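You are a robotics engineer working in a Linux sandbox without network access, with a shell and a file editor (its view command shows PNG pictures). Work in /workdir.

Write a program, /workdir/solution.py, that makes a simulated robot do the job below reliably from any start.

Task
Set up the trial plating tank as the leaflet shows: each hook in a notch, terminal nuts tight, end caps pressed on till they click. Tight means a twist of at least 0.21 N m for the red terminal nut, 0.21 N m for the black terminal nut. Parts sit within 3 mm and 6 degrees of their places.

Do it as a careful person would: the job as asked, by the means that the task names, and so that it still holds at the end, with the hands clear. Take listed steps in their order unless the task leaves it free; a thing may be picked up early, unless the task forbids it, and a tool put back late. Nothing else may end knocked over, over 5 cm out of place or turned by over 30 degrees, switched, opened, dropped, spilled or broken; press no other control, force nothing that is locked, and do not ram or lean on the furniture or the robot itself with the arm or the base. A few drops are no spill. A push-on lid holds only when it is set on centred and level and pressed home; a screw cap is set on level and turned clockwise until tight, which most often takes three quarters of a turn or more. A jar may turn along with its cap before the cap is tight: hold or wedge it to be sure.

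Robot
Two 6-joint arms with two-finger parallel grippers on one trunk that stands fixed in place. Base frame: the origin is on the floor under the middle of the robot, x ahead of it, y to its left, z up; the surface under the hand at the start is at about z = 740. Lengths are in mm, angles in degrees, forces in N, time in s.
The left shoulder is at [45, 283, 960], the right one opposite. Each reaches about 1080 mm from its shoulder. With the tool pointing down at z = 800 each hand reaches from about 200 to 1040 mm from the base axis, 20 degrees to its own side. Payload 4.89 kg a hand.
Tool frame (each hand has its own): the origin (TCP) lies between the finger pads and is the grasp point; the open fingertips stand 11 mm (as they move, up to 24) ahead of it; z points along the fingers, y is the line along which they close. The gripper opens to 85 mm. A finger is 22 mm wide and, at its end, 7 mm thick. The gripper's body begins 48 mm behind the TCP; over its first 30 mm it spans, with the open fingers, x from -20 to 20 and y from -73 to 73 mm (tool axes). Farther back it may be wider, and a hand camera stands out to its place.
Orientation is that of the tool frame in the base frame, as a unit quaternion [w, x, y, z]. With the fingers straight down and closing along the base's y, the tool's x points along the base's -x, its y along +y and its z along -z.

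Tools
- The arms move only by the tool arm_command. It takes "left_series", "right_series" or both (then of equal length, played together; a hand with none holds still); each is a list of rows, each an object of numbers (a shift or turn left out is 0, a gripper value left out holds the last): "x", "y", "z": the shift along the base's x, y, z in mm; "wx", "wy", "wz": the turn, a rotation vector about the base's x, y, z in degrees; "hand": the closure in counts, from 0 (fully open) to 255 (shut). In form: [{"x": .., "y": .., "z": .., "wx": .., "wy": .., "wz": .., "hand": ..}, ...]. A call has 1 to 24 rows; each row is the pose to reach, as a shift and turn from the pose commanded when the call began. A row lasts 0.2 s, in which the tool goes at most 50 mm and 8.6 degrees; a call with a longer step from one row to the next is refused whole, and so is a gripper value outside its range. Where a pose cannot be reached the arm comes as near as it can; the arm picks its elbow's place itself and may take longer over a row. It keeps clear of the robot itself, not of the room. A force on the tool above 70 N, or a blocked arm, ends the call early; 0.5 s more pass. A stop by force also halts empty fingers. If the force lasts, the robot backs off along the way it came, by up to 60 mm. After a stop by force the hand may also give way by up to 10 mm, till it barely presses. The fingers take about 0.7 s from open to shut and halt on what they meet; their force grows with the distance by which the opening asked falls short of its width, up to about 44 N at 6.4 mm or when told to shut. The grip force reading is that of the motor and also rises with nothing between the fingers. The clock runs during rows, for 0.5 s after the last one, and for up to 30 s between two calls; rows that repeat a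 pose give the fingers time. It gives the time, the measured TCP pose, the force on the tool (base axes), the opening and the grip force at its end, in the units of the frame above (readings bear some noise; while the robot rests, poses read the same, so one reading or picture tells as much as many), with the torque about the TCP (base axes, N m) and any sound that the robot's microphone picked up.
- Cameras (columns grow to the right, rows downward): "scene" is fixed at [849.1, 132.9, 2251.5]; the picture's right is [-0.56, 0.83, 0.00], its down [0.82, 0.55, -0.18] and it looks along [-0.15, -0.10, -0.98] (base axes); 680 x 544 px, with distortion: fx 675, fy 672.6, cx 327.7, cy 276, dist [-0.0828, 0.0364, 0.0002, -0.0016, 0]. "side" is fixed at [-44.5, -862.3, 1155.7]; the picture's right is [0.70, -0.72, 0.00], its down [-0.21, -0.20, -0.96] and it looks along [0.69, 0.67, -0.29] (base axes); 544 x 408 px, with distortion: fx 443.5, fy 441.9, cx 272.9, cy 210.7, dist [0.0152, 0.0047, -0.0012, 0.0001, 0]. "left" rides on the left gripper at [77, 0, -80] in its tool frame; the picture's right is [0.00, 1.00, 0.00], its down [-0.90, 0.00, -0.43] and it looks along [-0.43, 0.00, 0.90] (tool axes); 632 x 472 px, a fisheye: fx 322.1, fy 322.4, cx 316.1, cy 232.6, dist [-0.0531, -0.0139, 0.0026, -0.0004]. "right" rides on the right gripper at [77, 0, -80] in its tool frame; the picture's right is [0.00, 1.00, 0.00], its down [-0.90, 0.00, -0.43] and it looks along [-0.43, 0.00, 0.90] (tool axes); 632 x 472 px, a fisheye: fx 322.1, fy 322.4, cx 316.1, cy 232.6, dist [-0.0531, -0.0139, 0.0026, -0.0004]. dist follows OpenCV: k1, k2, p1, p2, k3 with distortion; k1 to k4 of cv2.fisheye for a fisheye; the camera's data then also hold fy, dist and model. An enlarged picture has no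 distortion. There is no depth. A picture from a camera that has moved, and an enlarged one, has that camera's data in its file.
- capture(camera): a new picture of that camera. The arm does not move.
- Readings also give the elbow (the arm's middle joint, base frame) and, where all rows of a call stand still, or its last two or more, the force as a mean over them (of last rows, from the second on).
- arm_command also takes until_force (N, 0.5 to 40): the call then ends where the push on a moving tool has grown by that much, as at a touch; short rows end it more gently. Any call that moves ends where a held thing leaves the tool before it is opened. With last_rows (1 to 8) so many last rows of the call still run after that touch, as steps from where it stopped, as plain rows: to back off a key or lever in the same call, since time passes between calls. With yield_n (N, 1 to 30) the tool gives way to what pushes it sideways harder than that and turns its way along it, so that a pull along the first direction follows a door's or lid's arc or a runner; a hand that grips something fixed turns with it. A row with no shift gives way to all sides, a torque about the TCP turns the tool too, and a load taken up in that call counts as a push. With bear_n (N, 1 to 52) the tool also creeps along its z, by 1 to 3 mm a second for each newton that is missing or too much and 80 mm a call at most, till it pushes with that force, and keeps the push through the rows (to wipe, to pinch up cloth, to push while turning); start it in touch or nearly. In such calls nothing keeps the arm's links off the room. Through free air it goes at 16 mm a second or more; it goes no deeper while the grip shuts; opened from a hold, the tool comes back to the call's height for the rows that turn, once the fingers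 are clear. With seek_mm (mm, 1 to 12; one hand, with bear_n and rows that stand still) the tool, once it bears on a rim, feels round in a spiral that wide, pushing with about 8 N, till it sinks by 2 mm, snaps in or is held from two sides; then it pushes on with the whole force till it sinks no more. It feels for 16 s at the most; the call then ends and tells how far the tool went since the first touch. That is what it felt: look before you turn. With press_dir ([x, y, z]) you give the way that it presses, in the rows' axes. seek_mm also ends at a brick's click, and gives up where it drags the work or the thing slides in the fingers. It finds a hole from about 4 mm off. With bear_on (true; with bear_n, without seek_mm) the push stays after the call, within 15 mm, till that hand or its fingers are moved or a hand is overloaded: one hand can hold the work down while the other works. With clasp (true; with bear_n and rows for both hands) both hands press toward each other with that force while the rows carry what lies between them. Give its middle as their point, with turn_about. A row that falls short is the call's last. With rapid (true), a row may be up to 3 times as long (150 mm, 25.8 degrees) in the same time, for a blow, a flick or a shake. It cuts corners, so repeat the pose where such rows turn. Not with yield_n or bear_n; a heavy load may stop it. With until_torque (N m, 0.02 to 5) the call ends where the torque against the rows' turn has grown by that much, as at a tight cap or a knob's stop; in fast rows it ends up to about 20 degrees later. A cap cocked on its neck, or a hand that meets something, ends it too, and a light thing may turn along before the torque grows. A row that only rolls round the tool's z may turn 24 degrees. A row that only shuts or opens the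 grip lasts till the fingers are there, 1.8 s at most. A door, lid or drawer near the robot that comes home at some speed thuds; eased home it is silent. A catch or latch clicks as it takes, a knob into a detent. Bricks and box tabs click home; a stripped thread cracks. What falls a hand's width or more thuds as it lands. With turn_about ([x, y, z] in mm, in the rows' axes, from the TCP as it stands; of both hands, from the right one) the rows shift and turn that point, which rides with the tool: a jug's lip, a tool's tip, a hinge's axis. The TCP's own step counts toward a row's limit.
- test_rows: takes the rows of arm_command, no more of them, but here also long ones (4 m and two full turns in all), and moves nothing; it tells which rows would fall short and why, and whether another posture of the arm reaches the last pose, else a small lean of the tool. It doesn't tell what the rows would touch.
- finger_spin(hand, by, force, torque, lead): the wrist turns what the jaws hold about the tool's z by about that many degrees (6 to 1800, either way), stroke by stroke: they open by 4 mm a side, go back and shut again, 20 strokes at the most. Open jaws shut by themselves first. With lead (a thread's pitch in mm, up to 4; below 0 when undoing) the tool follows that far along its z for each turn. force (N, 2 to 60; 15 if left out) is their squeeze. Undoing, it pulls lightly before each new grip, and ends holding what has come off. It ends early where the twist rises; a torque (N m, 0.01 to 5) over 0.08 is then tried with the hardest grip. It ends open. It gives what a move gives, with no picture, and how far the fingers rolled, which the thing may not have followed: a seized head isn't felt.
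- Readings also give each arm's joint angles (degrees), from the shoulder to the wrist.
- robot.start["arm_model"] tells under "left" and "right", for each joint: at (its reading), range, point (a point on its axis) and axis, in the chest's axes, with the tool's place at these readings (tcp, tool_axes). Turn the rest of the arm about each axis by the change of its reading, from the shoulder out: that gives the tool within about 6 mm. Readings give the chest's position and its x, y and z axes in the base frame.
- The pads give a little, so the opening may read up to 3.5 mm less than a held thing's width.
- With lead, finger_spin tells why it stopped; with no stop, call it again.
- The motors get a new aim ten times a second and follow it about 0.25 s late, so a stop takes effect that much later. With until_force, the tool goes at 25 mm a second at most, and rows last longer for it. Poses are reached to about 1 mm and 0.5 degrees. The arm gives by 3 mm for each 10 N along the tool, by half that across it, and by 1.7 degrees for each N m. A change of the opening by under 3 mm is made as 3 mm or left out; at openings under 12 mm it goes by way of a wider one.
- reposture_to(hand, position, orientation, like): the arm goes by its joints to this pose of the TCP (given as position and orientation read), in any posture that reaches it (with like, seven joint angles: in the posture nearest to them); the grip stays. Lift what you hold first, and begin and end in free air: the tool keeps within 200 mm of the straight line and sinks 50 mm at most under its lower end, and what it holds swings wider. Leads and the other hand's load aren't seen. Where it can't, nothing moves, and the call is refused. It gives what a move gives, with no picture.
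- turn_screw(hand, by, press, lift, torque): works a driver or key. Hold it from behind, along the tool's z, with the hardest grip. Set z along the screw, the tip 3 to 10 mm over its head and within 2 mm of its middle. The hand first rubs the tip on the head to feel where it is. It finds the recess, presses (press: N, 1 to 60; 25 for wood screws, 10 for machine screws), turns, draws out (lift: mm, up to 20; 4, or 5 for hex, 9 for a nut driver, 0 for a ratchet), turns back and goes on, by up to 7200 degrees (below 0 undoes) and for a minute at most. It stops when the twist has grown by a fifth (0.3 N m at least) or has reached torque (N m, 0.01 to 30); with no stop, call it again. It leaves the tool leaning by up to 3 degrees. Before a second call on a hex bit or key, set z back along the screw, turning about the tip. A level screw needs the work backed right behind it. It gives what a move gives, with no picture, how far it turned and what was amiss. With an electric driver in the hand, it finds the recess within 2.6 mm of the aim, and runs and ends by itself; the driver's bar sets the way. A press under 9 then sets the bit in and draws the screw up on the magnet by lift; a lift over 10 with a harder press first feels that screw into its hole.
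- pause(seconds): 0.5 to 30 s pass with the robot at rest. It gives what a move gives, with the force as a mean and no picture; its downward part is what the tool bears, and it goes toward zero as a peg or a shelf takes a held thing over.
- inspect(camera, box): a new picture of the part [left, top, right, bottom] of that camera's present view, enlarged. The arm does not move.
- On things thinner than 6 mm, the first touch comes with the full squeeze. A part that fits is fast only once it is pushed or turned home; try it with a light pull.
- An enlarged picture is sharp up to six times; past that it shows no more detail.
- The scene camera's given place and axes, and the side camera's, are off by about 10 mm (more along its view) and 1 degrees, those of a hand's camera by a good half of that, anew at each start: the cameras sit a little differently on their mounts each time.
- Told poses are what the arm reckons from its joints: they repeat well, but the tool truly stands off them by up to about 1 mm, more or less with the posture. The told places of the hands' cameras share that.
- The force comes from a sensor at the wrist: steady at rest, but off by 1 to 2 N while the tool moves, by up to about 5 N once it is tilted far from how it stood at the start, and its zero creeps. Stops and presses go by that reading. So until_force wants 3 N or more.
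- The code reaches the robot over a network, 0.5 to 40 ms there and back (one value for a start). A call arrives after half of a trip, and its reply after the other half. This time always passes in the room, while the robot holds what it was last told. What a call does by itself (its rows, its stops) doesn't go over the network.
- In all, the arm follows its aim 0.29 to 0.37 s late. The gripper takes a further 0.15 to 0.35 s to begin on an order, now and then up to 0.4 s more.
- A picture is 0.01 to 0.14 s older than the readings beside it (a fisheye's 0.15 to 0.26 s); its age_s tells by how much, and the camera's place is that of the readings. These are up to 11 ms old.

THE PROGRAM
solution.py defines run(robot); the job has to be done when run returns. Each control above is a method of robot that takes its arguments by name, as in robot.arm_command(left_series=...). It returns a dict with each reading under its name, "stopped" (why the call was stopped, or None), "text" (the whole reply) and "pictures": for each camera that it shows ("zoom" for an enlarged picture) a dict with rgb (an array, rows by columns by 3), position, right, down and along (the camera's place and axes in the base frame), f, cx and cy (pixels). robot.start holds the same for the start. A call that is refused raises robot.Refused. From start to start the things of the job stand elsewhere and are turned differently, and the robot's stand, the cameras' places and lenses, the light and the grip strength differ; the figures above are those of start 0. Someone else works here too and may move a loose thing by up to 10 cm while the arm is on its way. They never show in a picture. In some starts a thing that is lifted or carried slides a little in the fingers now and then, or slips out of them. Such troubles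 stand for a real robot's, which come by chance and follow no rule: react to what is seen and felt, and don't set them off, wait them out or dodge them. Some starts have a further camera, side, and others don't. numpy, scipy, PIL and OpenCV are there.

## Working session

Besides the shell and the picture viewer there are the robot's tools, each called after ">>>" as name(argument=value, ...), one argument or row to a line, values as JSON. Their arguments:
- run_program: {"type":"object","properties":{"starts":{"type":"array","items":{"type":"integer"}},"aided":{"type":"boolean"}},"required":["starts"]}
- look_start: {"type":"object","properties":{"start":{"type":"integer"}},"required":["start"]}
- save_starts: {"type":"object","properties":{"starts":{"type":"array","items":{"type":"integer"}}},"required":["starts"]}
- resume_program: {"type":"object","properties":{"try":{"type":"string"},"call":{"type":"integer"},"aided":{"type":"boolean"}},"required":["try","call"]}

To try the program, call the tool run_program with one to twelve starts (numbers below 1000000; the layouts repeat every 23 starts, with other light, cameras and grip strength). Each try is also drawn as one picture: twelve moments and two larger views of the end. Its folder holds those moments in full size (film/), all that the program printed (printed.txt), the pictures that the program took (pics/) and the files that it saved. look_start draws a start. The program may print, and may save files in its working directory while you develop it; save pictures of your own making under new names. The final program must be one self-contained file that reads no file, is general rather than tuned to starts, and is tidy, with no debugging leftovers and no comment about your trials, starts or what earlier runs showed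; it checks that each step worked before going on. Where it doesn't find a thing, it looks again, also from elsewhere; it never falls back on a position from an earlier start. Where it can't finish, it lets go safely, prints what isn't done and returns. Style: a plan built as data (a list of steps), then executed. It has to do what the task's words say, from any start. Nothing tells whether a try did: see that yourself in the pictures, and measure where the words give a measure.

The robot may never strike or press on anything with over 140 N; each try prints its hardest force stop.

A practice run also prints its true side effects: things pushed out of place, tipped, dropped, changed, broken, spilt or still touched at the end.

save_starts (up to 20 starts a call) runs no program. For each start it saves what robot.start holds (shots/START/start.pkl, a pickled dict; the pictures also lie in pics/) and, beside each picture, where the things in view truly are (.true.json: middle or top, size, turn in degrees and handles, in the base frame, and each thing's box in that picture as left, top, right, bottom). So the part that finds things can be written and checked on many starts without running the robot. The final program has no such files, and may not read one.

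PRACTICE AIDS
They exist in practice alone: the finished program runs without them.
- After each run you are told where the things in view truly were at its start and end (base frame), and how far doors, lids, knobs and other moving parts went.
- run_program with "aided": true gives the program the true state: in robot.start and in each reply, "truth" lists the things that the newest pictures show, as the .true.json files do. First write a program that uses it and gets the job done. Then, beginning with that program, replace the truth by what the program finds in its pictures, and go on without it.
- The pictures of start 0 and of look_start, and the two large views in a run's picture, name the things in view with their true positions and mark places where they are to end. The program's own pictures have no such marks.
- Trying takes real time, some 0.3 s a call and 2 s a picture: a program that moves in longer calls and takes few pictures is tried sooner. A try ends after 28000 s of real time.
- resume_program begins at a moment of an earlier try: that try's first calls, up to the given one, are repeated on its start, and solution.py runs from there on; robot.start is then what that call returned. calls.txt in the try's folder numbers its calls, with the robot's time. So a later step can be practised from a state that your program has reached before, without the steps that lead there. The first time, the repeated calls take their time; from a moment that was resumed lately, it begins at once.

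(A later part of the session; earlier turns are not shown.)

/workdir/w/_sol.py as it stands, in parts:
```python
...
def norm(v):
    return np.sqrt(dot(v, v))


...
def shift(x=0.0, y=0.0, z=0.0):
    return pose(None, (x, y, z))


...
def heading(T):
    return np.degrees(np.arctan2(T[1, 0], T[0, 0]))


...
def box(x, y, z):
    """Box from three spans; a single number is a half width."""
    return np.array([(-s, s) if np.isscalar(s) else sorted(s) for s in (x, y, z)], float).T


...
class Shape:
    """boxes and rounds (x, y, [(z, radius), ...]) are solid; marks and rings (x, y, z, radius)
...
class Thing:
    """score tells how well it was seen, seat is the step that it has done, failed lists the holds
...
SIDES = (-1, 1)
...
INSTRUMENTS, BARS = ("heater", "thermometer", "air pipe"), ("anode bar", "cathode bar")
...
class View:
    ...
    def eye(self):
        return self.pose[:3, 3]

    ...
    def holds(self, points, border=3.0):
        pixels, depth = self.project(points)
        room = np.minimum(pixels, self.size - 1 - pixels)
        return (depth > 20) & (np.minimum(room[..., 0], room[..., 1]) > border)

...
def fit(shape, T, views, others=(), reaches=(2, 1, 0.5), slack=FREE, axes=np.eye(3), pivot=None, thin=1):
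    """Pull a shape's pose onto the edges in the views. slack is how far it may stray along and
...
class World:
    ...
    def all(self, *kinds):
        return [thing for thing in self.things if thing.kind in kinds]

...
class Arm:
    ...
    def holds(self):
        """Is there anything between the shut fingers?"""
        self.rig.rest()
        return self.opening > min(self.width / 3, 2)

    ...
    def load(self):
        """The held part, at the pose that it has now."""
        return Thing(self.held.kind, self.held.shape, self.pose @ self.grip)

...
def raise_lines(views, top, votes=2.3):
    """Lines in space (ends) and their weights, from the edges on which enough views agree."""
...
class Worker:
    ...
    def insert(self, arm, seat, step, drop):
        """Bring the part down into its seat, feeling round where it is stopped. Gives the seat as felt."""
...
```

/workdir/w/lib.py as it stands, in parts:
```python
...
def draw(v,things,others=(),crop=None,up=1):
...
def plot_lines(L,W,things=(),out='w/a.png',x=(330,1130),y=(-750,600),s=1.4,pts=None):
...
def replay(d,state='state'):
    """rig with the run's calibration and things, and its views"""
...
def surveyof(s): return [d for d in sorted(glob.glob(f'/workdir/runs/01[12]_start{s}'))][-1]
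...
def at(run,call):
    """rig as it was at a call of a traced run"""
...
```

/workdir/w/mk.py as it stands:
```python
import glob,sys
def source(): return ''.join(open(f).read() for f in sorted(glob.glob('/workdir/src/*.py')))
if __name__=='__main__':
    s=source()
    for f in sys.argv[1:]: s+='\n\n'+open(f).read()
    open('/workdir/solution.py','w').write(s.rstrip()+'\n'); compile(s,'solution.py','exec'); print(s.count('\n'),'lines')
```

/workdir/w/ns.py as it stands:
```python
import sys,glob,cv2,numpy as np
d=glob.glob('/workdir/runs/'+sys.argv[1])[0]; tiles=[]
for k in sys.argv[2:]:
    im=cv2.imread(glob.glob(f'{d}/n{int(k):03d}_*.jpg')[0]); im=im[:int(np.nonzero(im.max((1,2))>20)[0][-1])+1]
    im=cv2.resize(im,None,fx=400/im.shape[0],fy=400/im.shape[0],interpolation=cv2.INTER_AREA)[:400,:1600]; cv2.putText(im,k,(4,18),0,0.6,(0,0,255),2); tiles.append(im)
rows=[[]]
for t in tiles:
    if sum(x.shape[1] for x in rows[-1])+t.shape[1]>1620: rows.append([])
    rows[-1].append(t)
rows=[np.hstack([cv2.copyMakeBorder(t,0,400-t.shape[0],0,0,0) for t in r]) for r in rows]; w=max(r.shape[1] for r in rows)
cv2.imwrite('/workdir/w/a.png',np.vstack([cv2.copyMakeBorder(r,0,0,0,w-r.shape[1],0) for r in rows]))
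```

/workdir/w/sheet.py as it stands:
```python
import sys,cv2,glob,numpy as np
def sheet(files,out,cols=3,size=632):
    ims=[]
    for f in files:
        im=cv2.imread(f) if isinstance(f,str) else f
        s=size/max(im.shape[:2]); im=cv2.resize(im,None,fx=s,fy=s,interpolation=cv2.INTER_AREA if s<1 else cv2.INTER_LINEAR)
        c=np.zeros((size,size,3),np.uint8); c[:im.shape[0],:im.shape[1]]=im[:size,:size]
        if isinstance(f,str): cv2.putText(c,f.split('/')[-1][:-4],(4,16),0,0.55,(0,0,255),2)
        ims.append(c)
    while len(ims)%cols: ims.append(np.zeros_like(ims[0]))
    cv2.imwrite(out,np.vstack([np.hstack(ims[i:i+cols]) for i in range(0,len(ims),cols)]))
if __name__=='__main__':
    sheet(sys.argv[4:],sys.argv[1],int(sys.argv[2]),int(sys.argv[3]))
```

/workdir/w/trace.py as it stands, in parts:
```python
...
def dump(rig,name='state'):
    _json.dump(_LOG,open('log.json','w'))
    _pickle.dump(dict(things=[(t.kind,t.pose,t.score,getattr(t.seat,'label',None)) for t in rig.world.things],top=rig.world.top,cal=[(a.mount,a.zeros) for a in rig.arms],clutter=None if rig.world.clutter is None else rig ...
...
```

View /workdir/w/a.png

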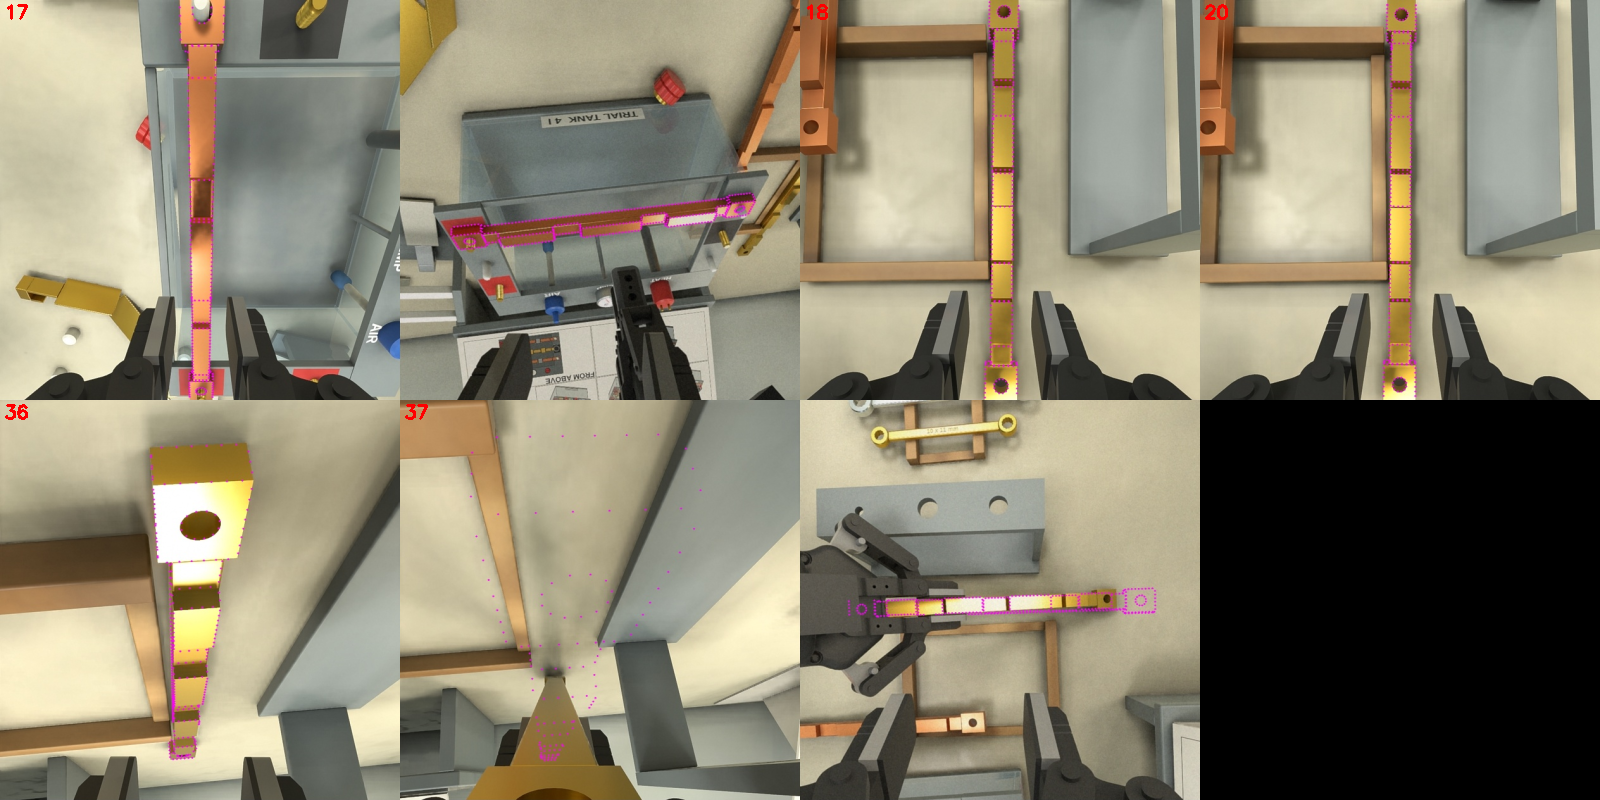

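```bash
cd /workdir; export OMP_NUM_THREADS=1 OPENBLAS_NUM_THREADS=1; cat > w/c1.py <<'E'
from lib import *
ims=[]
for s in map(int,sys.argv[1:]):
    rig,V=replay(surveyof(s)); w=rig.world
    bars=w.all(*BARS); c=np.mean([b.middle for b in bars],0)
    vs=[v for v in V['over'] if v.holds(c[None],20)[0] or norm(v.eye[:2]-c[:2])<300]
    L,W=raise_lines(vs,w.top); pickle.dump((L,W,[(b.kind,b.pose) for b in bars]),open(f'/workdir/w/cr{s}.pkl','wb'))
    k=W>3
    ims.append(plot_lines(L[k],W[k],bars,None,x=(c[0]-200,c[0]+200),y=(c[1]-200,c[1]+200),s=1.33)[:530,:530])
cv2.imwrite('/workdir/w/a.png',np.vstack([np.hstack(ims[i:i+3]) for i in range(0,len(ims),3)]))
E
time python3 w/c1.py 0 1 2 4 5 7
```

```text
numpy/_core/fromnumeric.py:3860: RuntimeWarning: Mean of empty slice.
  return _methods._mean(a, axis=axis, dtype=dtype,
numpy/_core/_methods.py:144: RuntimeWarning: invalid value encountered in scalar divide
  ret = ret.dtype.type(ret / rcount)
Traceback (most recent call last):
  File "/workdir/w/c1.py", line 6, in <module>
    vs=[v for v in V['over'] if v.holds(c[None],20)[0] or norm(v.eye[:2]-c[:2])<300]
                                ~~~~~~~~~~~~~~~~~~~^^^
IndexError: invalid index to scalar variable.

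real	0m23.726s
user	0m23.169s
sys	0m0.280s
```

```bash
cd /workdir; export OMP_NUM_THREADS=1 OPENBLAS_NUM_THREADS=1; python3 - <<'E'
import sys; sys.path.insert(0,'w')
from lib import *
for s in range(23):
    S=pickle.load(open(surveyof(s)+'/state.pkl','rb')); print(s,len(S['things']),end='; ')
E
sed -i 's/rig,V=replay(surveyof(s)); w=rig.world/rig,V=replay(surveyof(s)); w=world_of(s).world/' w/c1.py; time python3 w/c1.py 0 1 2 4 5 7
```

```text
0 24; 1 24; 2 24; 3 24; 4 13; 5 24; 6 24; 7 24; 8 24; 9 24; 10 24; 11 24; 12 24; 13 24; 14 24; 15 24; 16 24; 17 24; 18 24; 19 24; 20 24; 21 23; 22 24; 
real	0m47.048s
user	0m46.663s
sys	0m0.276s
```

View /workdir/w/a.png

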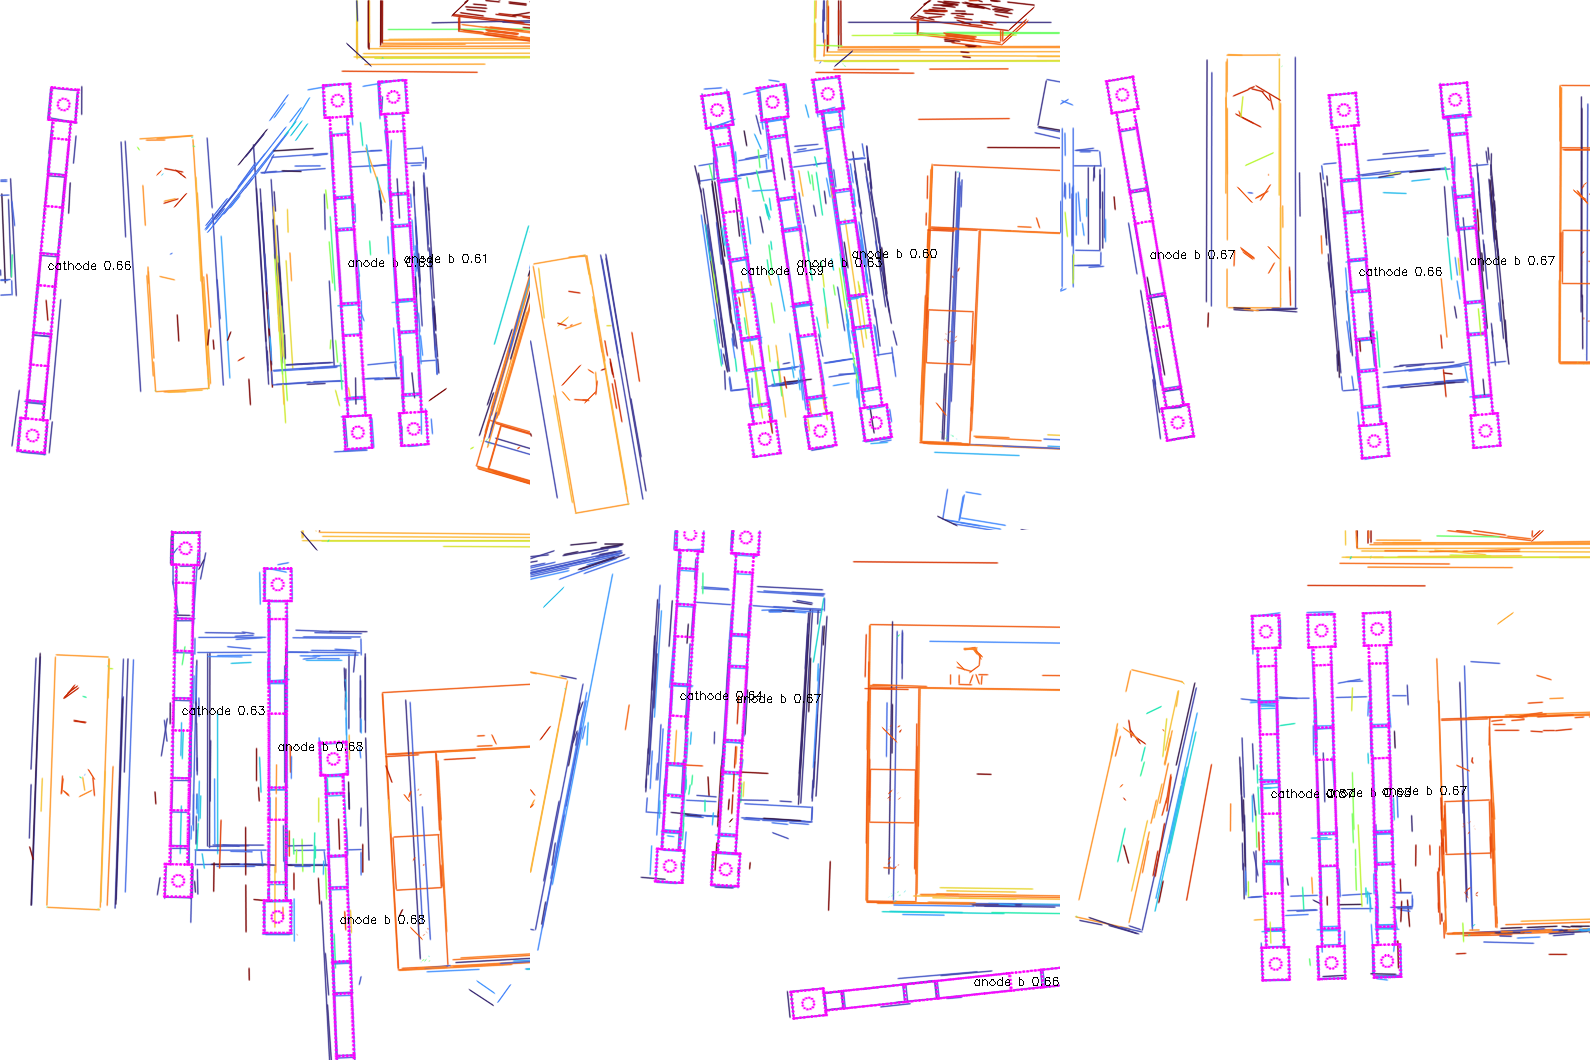

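```bash
cd /workdir; export OMP_NUM_THREADS=1 OPENBLAS_NUM_THREADS=1; cat > w/c2.py <<'E'
from lib import *
rig,V=replay('/workdir/runs/021_start4'); w=at('021_start4',200).world
vs=[v for v in V['all'] if 137<v.meta['call']<480][::4]
L,W=raise_lines(vs,w.top); c=np.array([735,225,750.])
k=(np.abs(L.mean(1)-c)<(110,80,15)).all(1)&(W>3)&(norm(L[:,1]-L[:,0])>20)
for l,x in sorted(zip(L[k].tolist(),W[k]),key=lambda p:(abs(p[0][0][0]-p[0][1][0])>abs(p[0][0][1]-p[0][1][1]),np.mean(p[0],0)[int(abs(p[0][0][0]-p[0][1][0])>abs(p[0][0][1]-p[0][1][1]))])): print(np.round(l,1).tolist(),round(x))
print(w.top)
E
time python3 w/c2.py
```

```text
[[627.5, 182.3, 753.4], [627.8, 280.4, 753.7]] 37
[[630.5, 270.3, 740.6], [630.1, 172.4, 740.8]] 30
[[630.7, 199.0, 756.8], [630.8, 266.4, 757.0]] 8
[[700.3, 203.1, 758.8], [697.0, 194.0, 735.3]] 4
[[700.1, 196.4, 739.9], [706.3, 206.6, 763.6]] 4
[[765.7, 227.4, 756.6], [766.3, 253.3, 756.4]] 4
[[766.3, 248.0, 743.9], [766.1, 245.4, 764.1]] 6
[[768.4, 226.0, 764.2], [768.0, 205.7, 764.0]] 10
[[774.9, 170.9, 746.9], [763.0, 193.3, 782.3]] 12
[[783.5, 162.4, 733.5], [765.0, 194.7, 784.9]] 5
[[774.7, 191.6, 757.4], [775.4, 213.0, 757.1]] 4
[[776.0, 269.9, 755.2], [775.9, 181.5, 755.3]] 66
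[[776.1, 249.1, 741.8], [776.1, 223.1, 741.4]] 29
[[776.1, 267.9, 741.7], [776.1, 247.4, 741.4]] 19
[[776.1, 235.1, 757.0], [776.1, 265.0, 757.1]] 7
[[776.3, 171.9, 739.2], [776.2, 260.7, 739.4]] 51
[[776.3, 180.2, 757.0], [776.3, 207.2, 756.8]] 20
[[776.2, 165.2, 755.6], [776.7, 192.1, 755.0]] 26
[[776.4, 222.6, 761.6], [776.5, 245.9, 764.6]] 17
[[776.5, 244.6, 763.1], [776.5, 265.5, 764.9]] 17
[[776.7, 279.6, 753.6], [776.9, 165.0, 753.5]] 79
[[787.8, 280.4, 754.1], [787.6, 162.0, 754.1]] 53
[[787.7, 160.1, 752.2], [788.0, 280.0, 752.4]] 49
[[838.2, 276.8, 762.2], [838.9, 277.8, 737.4]] 4
[[841.8, 277.3, 749.5], [842.2, 297.8, 749.7]] 55
[[736.8, 185.2, 774.1], [849.6, 168.3, 748.7]] 11
[[756.8, 181.0, 762.9], [793.7, 175.5, 754.2]] 12
[[733.4, 197.0, 788.1], [792.2, 167.0, 740.8]] 9
[[837.7, 234.6, 763.6], [814.7, 242.0, 756.7]] 5
[[824.3, 259.9, 739.2], [829.5, 261.0, 763.2]] 5
[[739.3, 269.6, 745.5], [774.6, 269.2, 737.5]] 13
[[745.1, 270.9, 758.3], [771.2, 270.2, 749.5]] 13
[[744.5, 271.6, 766.9], [764.2, 269.8, 745.4]] 9
[[750.5, 273.5, 786.1], [803.9, 269.4, 741.0]] 7
[[714.6, 272.5, 758.6], [675.1, 273.1, 766.3]] 14
[[634.6, 272.0, 750.1], [649.3, 275.0, 767.8]] 5
[[631.7, 280.9, 749.0], [649.1, 280.6, 760.1]] 5
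[[753.0, 282.7, 754.3], [798.1, 281.9, 751.7]] 4
[[740.8, 283.0, 755.3], [794.9, 281.9, 753.8]] 7
[[679.2, 283.8, 761.9], [775.3, 282.2, 750.4]] 3
[[637.9, 284.2, 752.3], [656.4, 282.5, 770.0]] 4
[[653.4, 281.7, 782.2], [624.7, 285.0, 744.3]] 8
[[665.3, 284.1, 763.1], [746.9, 282.9, 751.1]] 5
[[678.4, 284.0, 762.0], [722.4, 283.0, 757.5]] 19
[[639.3, 285.9, 749.6], [683.6, 284.7, 748.0]] 6
[[721.9, 296.1, 764.3], [745.2, 295.7, 763.3]] 29
[[719.6, 296.9, 754.4], [800.9, 295.0, 754.4]] 38
[[676.0, 293.4, 775.4], [656.7, 298.6, 747.7]] 8
[[705.1, 296.8, 761.9], [727.5, 296.5, 757.4]] 9
[[718.6, 296.6, 761.3], [662.7, 297.8, 762.5]] 4
[[723.5, 296.8, 754.4], [647.9, 298.4, 754.6]] 31
[[657.1, 298.2, 754.6], [632.5, 298.8, 754.6]] 10
[[734.7, 301.2, 746.4], [768.5, 300.7, 744.9]] 13
739.835795262691
real	0m6.490s
user	0m6.005s
sys	0m0.330s
```

```bash
cd /workdir; export OMP_NUM_THREADS=1 OPENBLAS_NUM_THREADS=1; cat > w/c2.py <<'E'
from lib import *
rig,V=replay('/workdir/runs/021_start4'); w=at('021_start4',200).world
vs=[v for v in V['all'] if 137<v.meta['call']<480][::5]
r2,V2=replay(surveyof(4)); 
def shape(p):
    a1,a0,W,H,r1,r0,h=p
    return Shape([*(box((s*a0,s*a1),W,(0,H)) for s in SIDES),*(box(a0,(s*r0,s*r1),(0,h)) for s in SIDES)],pitch=4,grain=20)
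p=np.array([85.5,73.5,61.5,14,59,50,11.]); T=shift(702.3,221,739.8)
def ev(p,T,reaches=(0.7,0.5)):
    T,t=fit(shape(p),T,vs,w.things,reaches,(20,20,0.3,0.05,0.05,30)); return t[...,0].sum()/t[...,1].sum(),T
best,T=ev(p,T,(3,2,1,0.5)); print(best,T[:3,3],heading(T))
for step in (2,1,1,0.5):
    for i in range(7):
        for d in (step,-step,2*step,-2*step):
            q=p.copy(); q[i]+=d; s,T2=ev(q,T)
            if s>best: best,p,T=s,q,T2
    print(best,p,T[:3,3],heading(T))
t=Thing('x',shape(p),T)
sheet([draw(v,[t],w.things) for v in vs[:6]],'/workdir/w/a.png') if False else cv2.imwrite('/workdir/w/a.png',np.vstack([np.hstack([cv2.resize(draw(v,[t],w.things),(530,530)) for v in vs[i:i+3]]) for i in (0,3)]))
E
time python3 w/c2.py
```

```text
0.5053751127650201 [702.18 220.9  740.25] -0.004096155105402937
0.5811240509283438 [85.5 73.5 61.5 14.  63.  50.   5. ] [702.1  220.72 740.31] -0.18834148412086865
0.6539813509154361 [85.5 74.5 60.5 14.  64.  51.   4. ] [702.25 219.77 739.89] -0.08616742149800093
0.6539813509154361 [85.5 74.5 60.5 14.  64.  51.   4. ] [702.25 219.77 739.89] -0.08616742149800093
0.7021546513138498 [85.5 74.  60.5 13.5 64.  51.   3.5] [702.19 219.67 740.47] -0.004143184219388011
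real	0m10.154s
user	0m9.879s
sys	0m0.272s
```

View /workdir/w/a.png

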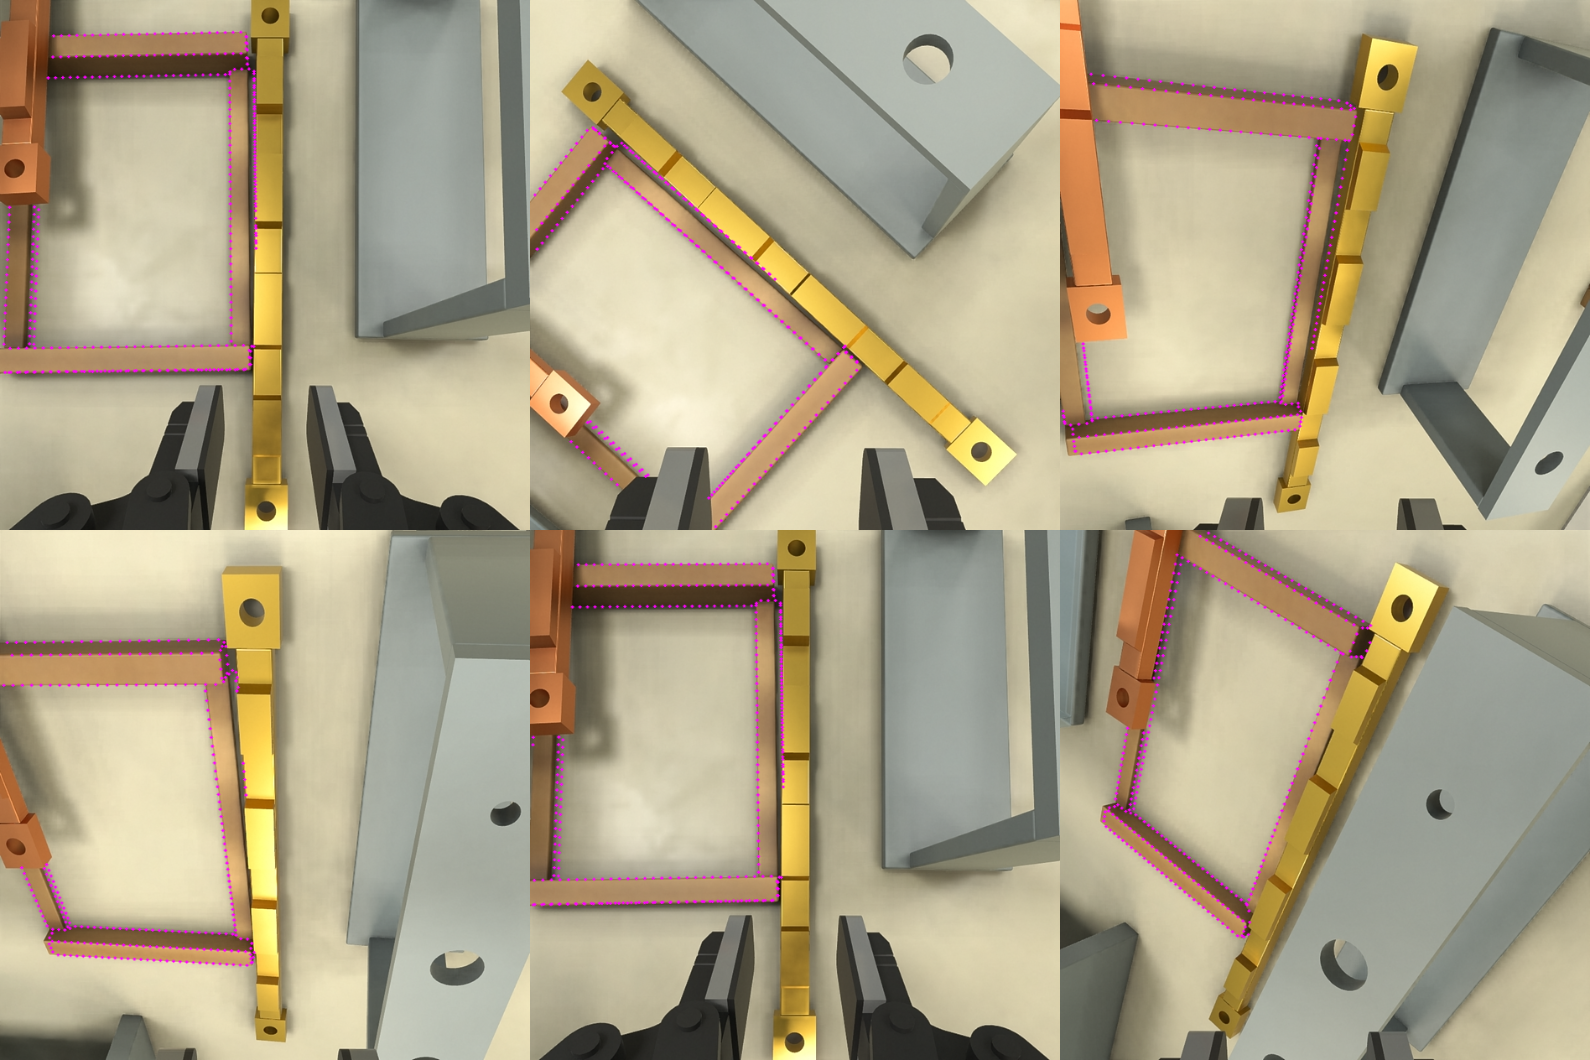

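```bash
cd /workdir; python3 w/tr.py 021_start3 3 6 -v | cut -c1-330 | head -30; python3 w/tr.py 021_start3 9 9 -v | cut -c1-330;  python3 w/ns.py 021_start3 17 37 38 80 82
```

```text
021_start3 
#3@235
 c115 > pick pick anode bar r c0.8 w13 tip[0,0,-3] rel0 tilt4 at[575,266,750] | sight True 0.76 [-0.2,-0.7,0.2] n15 | unshifted True 0.66 14.00 n16
 c128 > seat seat anode bar r c0.0 w13 tip[0,0,-3] rel1 tilt1 at[578,-23,863] | align 0.63 [0.2,0.5] [[0.4,0.1]] | gauge 2 0.66 0.66 [0.1,0.3,-0.2,0.1,0.2,-0.2] n17 | lower 0.61 [-1.0,-0.2,0.3] | align 0.65 [0.1,0.3] [[0.2,0.1]] | shows_seated True 0.67 [0.2,0.3,0.6,0.0,1.0,179.8] n18
#4@289
 c143 > pick pick cathode bar l c1.7 w13 tip[35,0,4] rel15 tilt15 at[720,320,741] | sight True 0.73 [-0.4,0.5,0.5] n19 | unshifted True 0.46 14.00 n20
 c157 > seat seat cathode bar l c0.1 w13 tip[35,0,5] rel15 tilt15 at[581,26,864] | STOPPED arm_command stopped in row 20 (left hand): the held thing left the tool; the commanded pose is now the measured one
 c158 ! seat the left arm did not get there (stopped in row 20 (left hand): the held thing left the tool; the commanded pose is now the measured one) | LOAD left 0.00 13.20 <cathode bar [581,26,916] z[-0.0,-0.0,1.0] s0.00>
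 c161 > search
 c161 > comb [581.44,26.23,754.59] 140 | = find [<cathode bar [622,94,858] z[-0.18,0.73,-0.66] s0.51>]
 c179 > confirm <cathode bar [622,94,858] z[-0.18,0.73,-0.66] s0.51> False | = confirm False | = find [<cathode bar [622,62,837] z[0.04,0.6,-0.8] s0.64>]
 c310 > pick pick cathode bar l c5.0 w13 tip[7,0,14] rel135 tilt11 at[622,57,843] | sight True 0.62 [0.3,-0.4,-0.5] n21 | touch 12 10.63
 c325 > confirm <cathode bar [623,62,839] z[0.03,0.6,-0.8] s0.64> | = confirm True
 c334 ! pick the cathode bar did not come free
 c334 > pick pick cathode bar l c5.7 w13 tip[41,0,16] rel150 tilt9 at[622,58,843] | sight True 0.64 [1.3,0.1,-1.1] n22 | unshifted False 0.33 14.00 n23 | gauge 2 0.20 0.70 [1.3,0.2,24.3,2.0,29.6,-0.6] n24
 c353 > hand_over pass cathode bar r c3.9 w13 tip[-5,0,-2] rel30 tilt78 at[397,-143,912] | gauge 2 0.67 0.67 [0.0,-0.2,-0.1,-0.7,1.0,0.2] n25
 c369 > seat seat cathode bar r c0.4 w13 tip[-5,0,-1] rel30 tilt30 at[581,26,864] | align 0.61 [2.8,1.6] [[0.7,-0.2]]
 c377 > seat seat cathode bar r c0.4 w13 tip[-5,0,-1] rel30 tilt30 at[584,28,863] | align 0.63 [-0.2,-0.2] [[0.5,-0.2]] | gauge 2 0.61 0.61 [-0.4,-0.2,0.8,-1.0,-0.5,-0.0] n26 | lower 0.76 [-0.9,2.6,-1.5] | align 0.61 [-0.0,-0.1] [[0.7,-0.1]] | shows_seated True 0.67 [0.4,-0.9,0.5,-0.9,0.0,0.0] n27
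#5@682
 c392 > pick pick anode bar l c6.8 w18 tip[0,1,3] rel8 tilt8 at[720,207,755] | sight True 0.60 [-0.7,-0.0,0.1] n28 | shut 14.40 | gauge 2 0.72 0.73 [0.0,0.9,-0.4,2.9,0.2,1.6] n29
 c410 > put_down rest anode bar l c4.6 w14 tip[0,0,3] rel5 tilt5 at[400,300,742] | touch 4 4.93
 c417 > confirm <anode bar [400,299,748] z[-0.0,0.0,1.0] s0.59> | = confirm True
 c426 > pick pick anode bar r c0.9 w13 tip[0,0,1] rel0 tilt1 at[400,299,740] | sight True 0.78 [0.7,-0.1,0.2] n30 | STOPPED stopped in row 7 (right hand): the held thing left the tool; the commanded pose is now the measured one
 c438 ! pick the right arm was stopped in row 7 (right hand): the held thing left the tool; the commanded pose is now the measured one | LOAD right 0.00 13.20 <anode bar [400,299,780] z[0.01,0.0,1.0] s0.00>
 c441 > search anode bar [400.25,299.41,779.7]
 c441 > comb [400.25,299.41,754.59] 140 | = find [<anode bar [400,299,747] z[0.01,-0.0,1.0] s0.70>]
 c456 > pick pick anode bar r c0.9 w13 tip[0,0,1] rel0 tilt0 at[400,299,740] | sight True 0.77 [-0.4,0.2,0.4] n31 | unshifted True 0.69 14.00 n32
 c468 > seat seat anode bar r c0.0 w13 tip[0,0,2] rel0 tilt0 at[589,78,864] | align 0.53 [-0.7,0.4] [[0.2,0.4]] | gauge 2 0.63 0.63 [0.1,0.4,-2.1,0.8,-0.2,-0.1] n33 | lower 0.48 [0.0,0.6,-1.3] | align 0.56 [-0.6,-0.0] [[0.0,0.0]] | shows_seated True 0.67 [-0.3,0.0,0.4,-0.0,-1.5,-180.0] n34
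#6@859
 c482 > pick pick red nut r c0.8 w27 tip[0,0,7] rel0 tilt2 at[828,-279,739] | sight True 0.53 [-0.4,1.5,0.1] n35 | unshifted True 0.57 26.70 n36
021_start3 
#9@1540
 c578 > pick pick cap r c1.1 w18 tip[0,0,7] rel0 tilt0 at[498,-148,740] | sight True 0.66 [0.8,0.5,0.1] n44 | unshifted True 0.54 18.10 n45
 c591 > seat seat cap r c0.0 w18 tip[0,0,8] rel0 tilt0 at[455,-9,873] | align 0.66 [0.1,0.1] [[-0.1,-0.2]] | gauge 2 0.61 0.61 [-0.5,0.2,0.5,-0.1,0.3,-0.0] n46 | lower 1.90 [-0.2,0.5,1.7] | HEARD snap | touch 28 15.95
```

View /workdir/w/a.png

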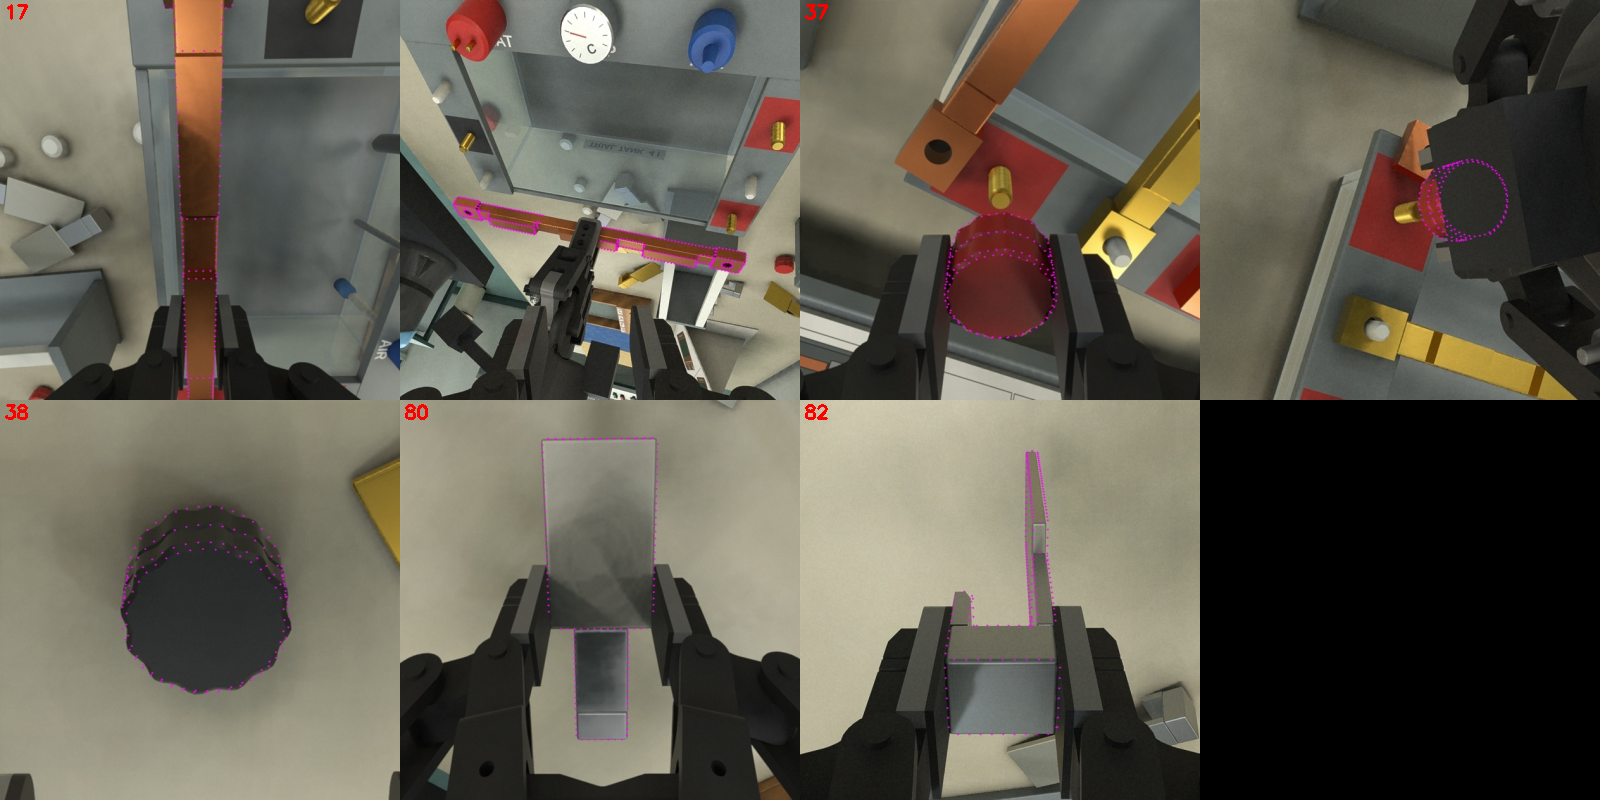

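```bash
cd /workdir; python3 w/tr.py 021_start5 0 0 -v | cut -c1-330 | head -4;  python3 w/tr.py 021_start1 0 0 -v | cut -c1-330 | head -4; python3 w/ns.py 021_start5 1 2 3 4 90
```

```text
021_start5 
#0@0
 c0 > pick pick heater l c1.1 w26 tip[0,0,11] rel0 tilt0 at[659,329,851] | sight True 0.54 [-0.4,0.6,-0.1] n1 | unshifted True 0.62 25.70 n2
 c14 > seat seat heater l c0.0 w26 tip[0,0,11] rel0 tilt0 at[706,1,863] | align 0.66 [0.2,0.2] [[0.4,-0.1]] | gauge 2 0.65 0.65 [-0.1,-0.2,0.1,0.1,0.2,0.6] n3 | lower 0.50 [1.1,-0.4,1.3] | align 0.62 [0.5,-0.2] [[0.8,-0.4]] | shows_seated True 0.54 [-0.1,0.3,0.4,-0.2,-0.1,-1.3] n4
021_start1 
#0@0
 c0 > pick pick heater r c1.1 w26 tip[0,0,11] rel0 tilt0 at[624,236,850] | sight True 0.71 [-0.1,-0.6,-0.1] n1 | unshifted True 0.70 25.60 n2
 c14 > seat seat heater r c0.0 w26 tip[0,0,11] rel0 tilt0 at[704,-111,863] | align 0.65 [-0.2,-0.0] [[0.5,0.5]] | gauge 2 0.63 0.64 [-0.0,0.4,0.5,-0.2,0.0,1.3] n3 | lower 0.56 [0.2,0.0,0.9] | align 0.62 [-0.1,0.3] [[0.7,0.8]] | shows_seated True 0.68 [-0.1,0.1,0.3,0.2,0.3,178.8] n4
```

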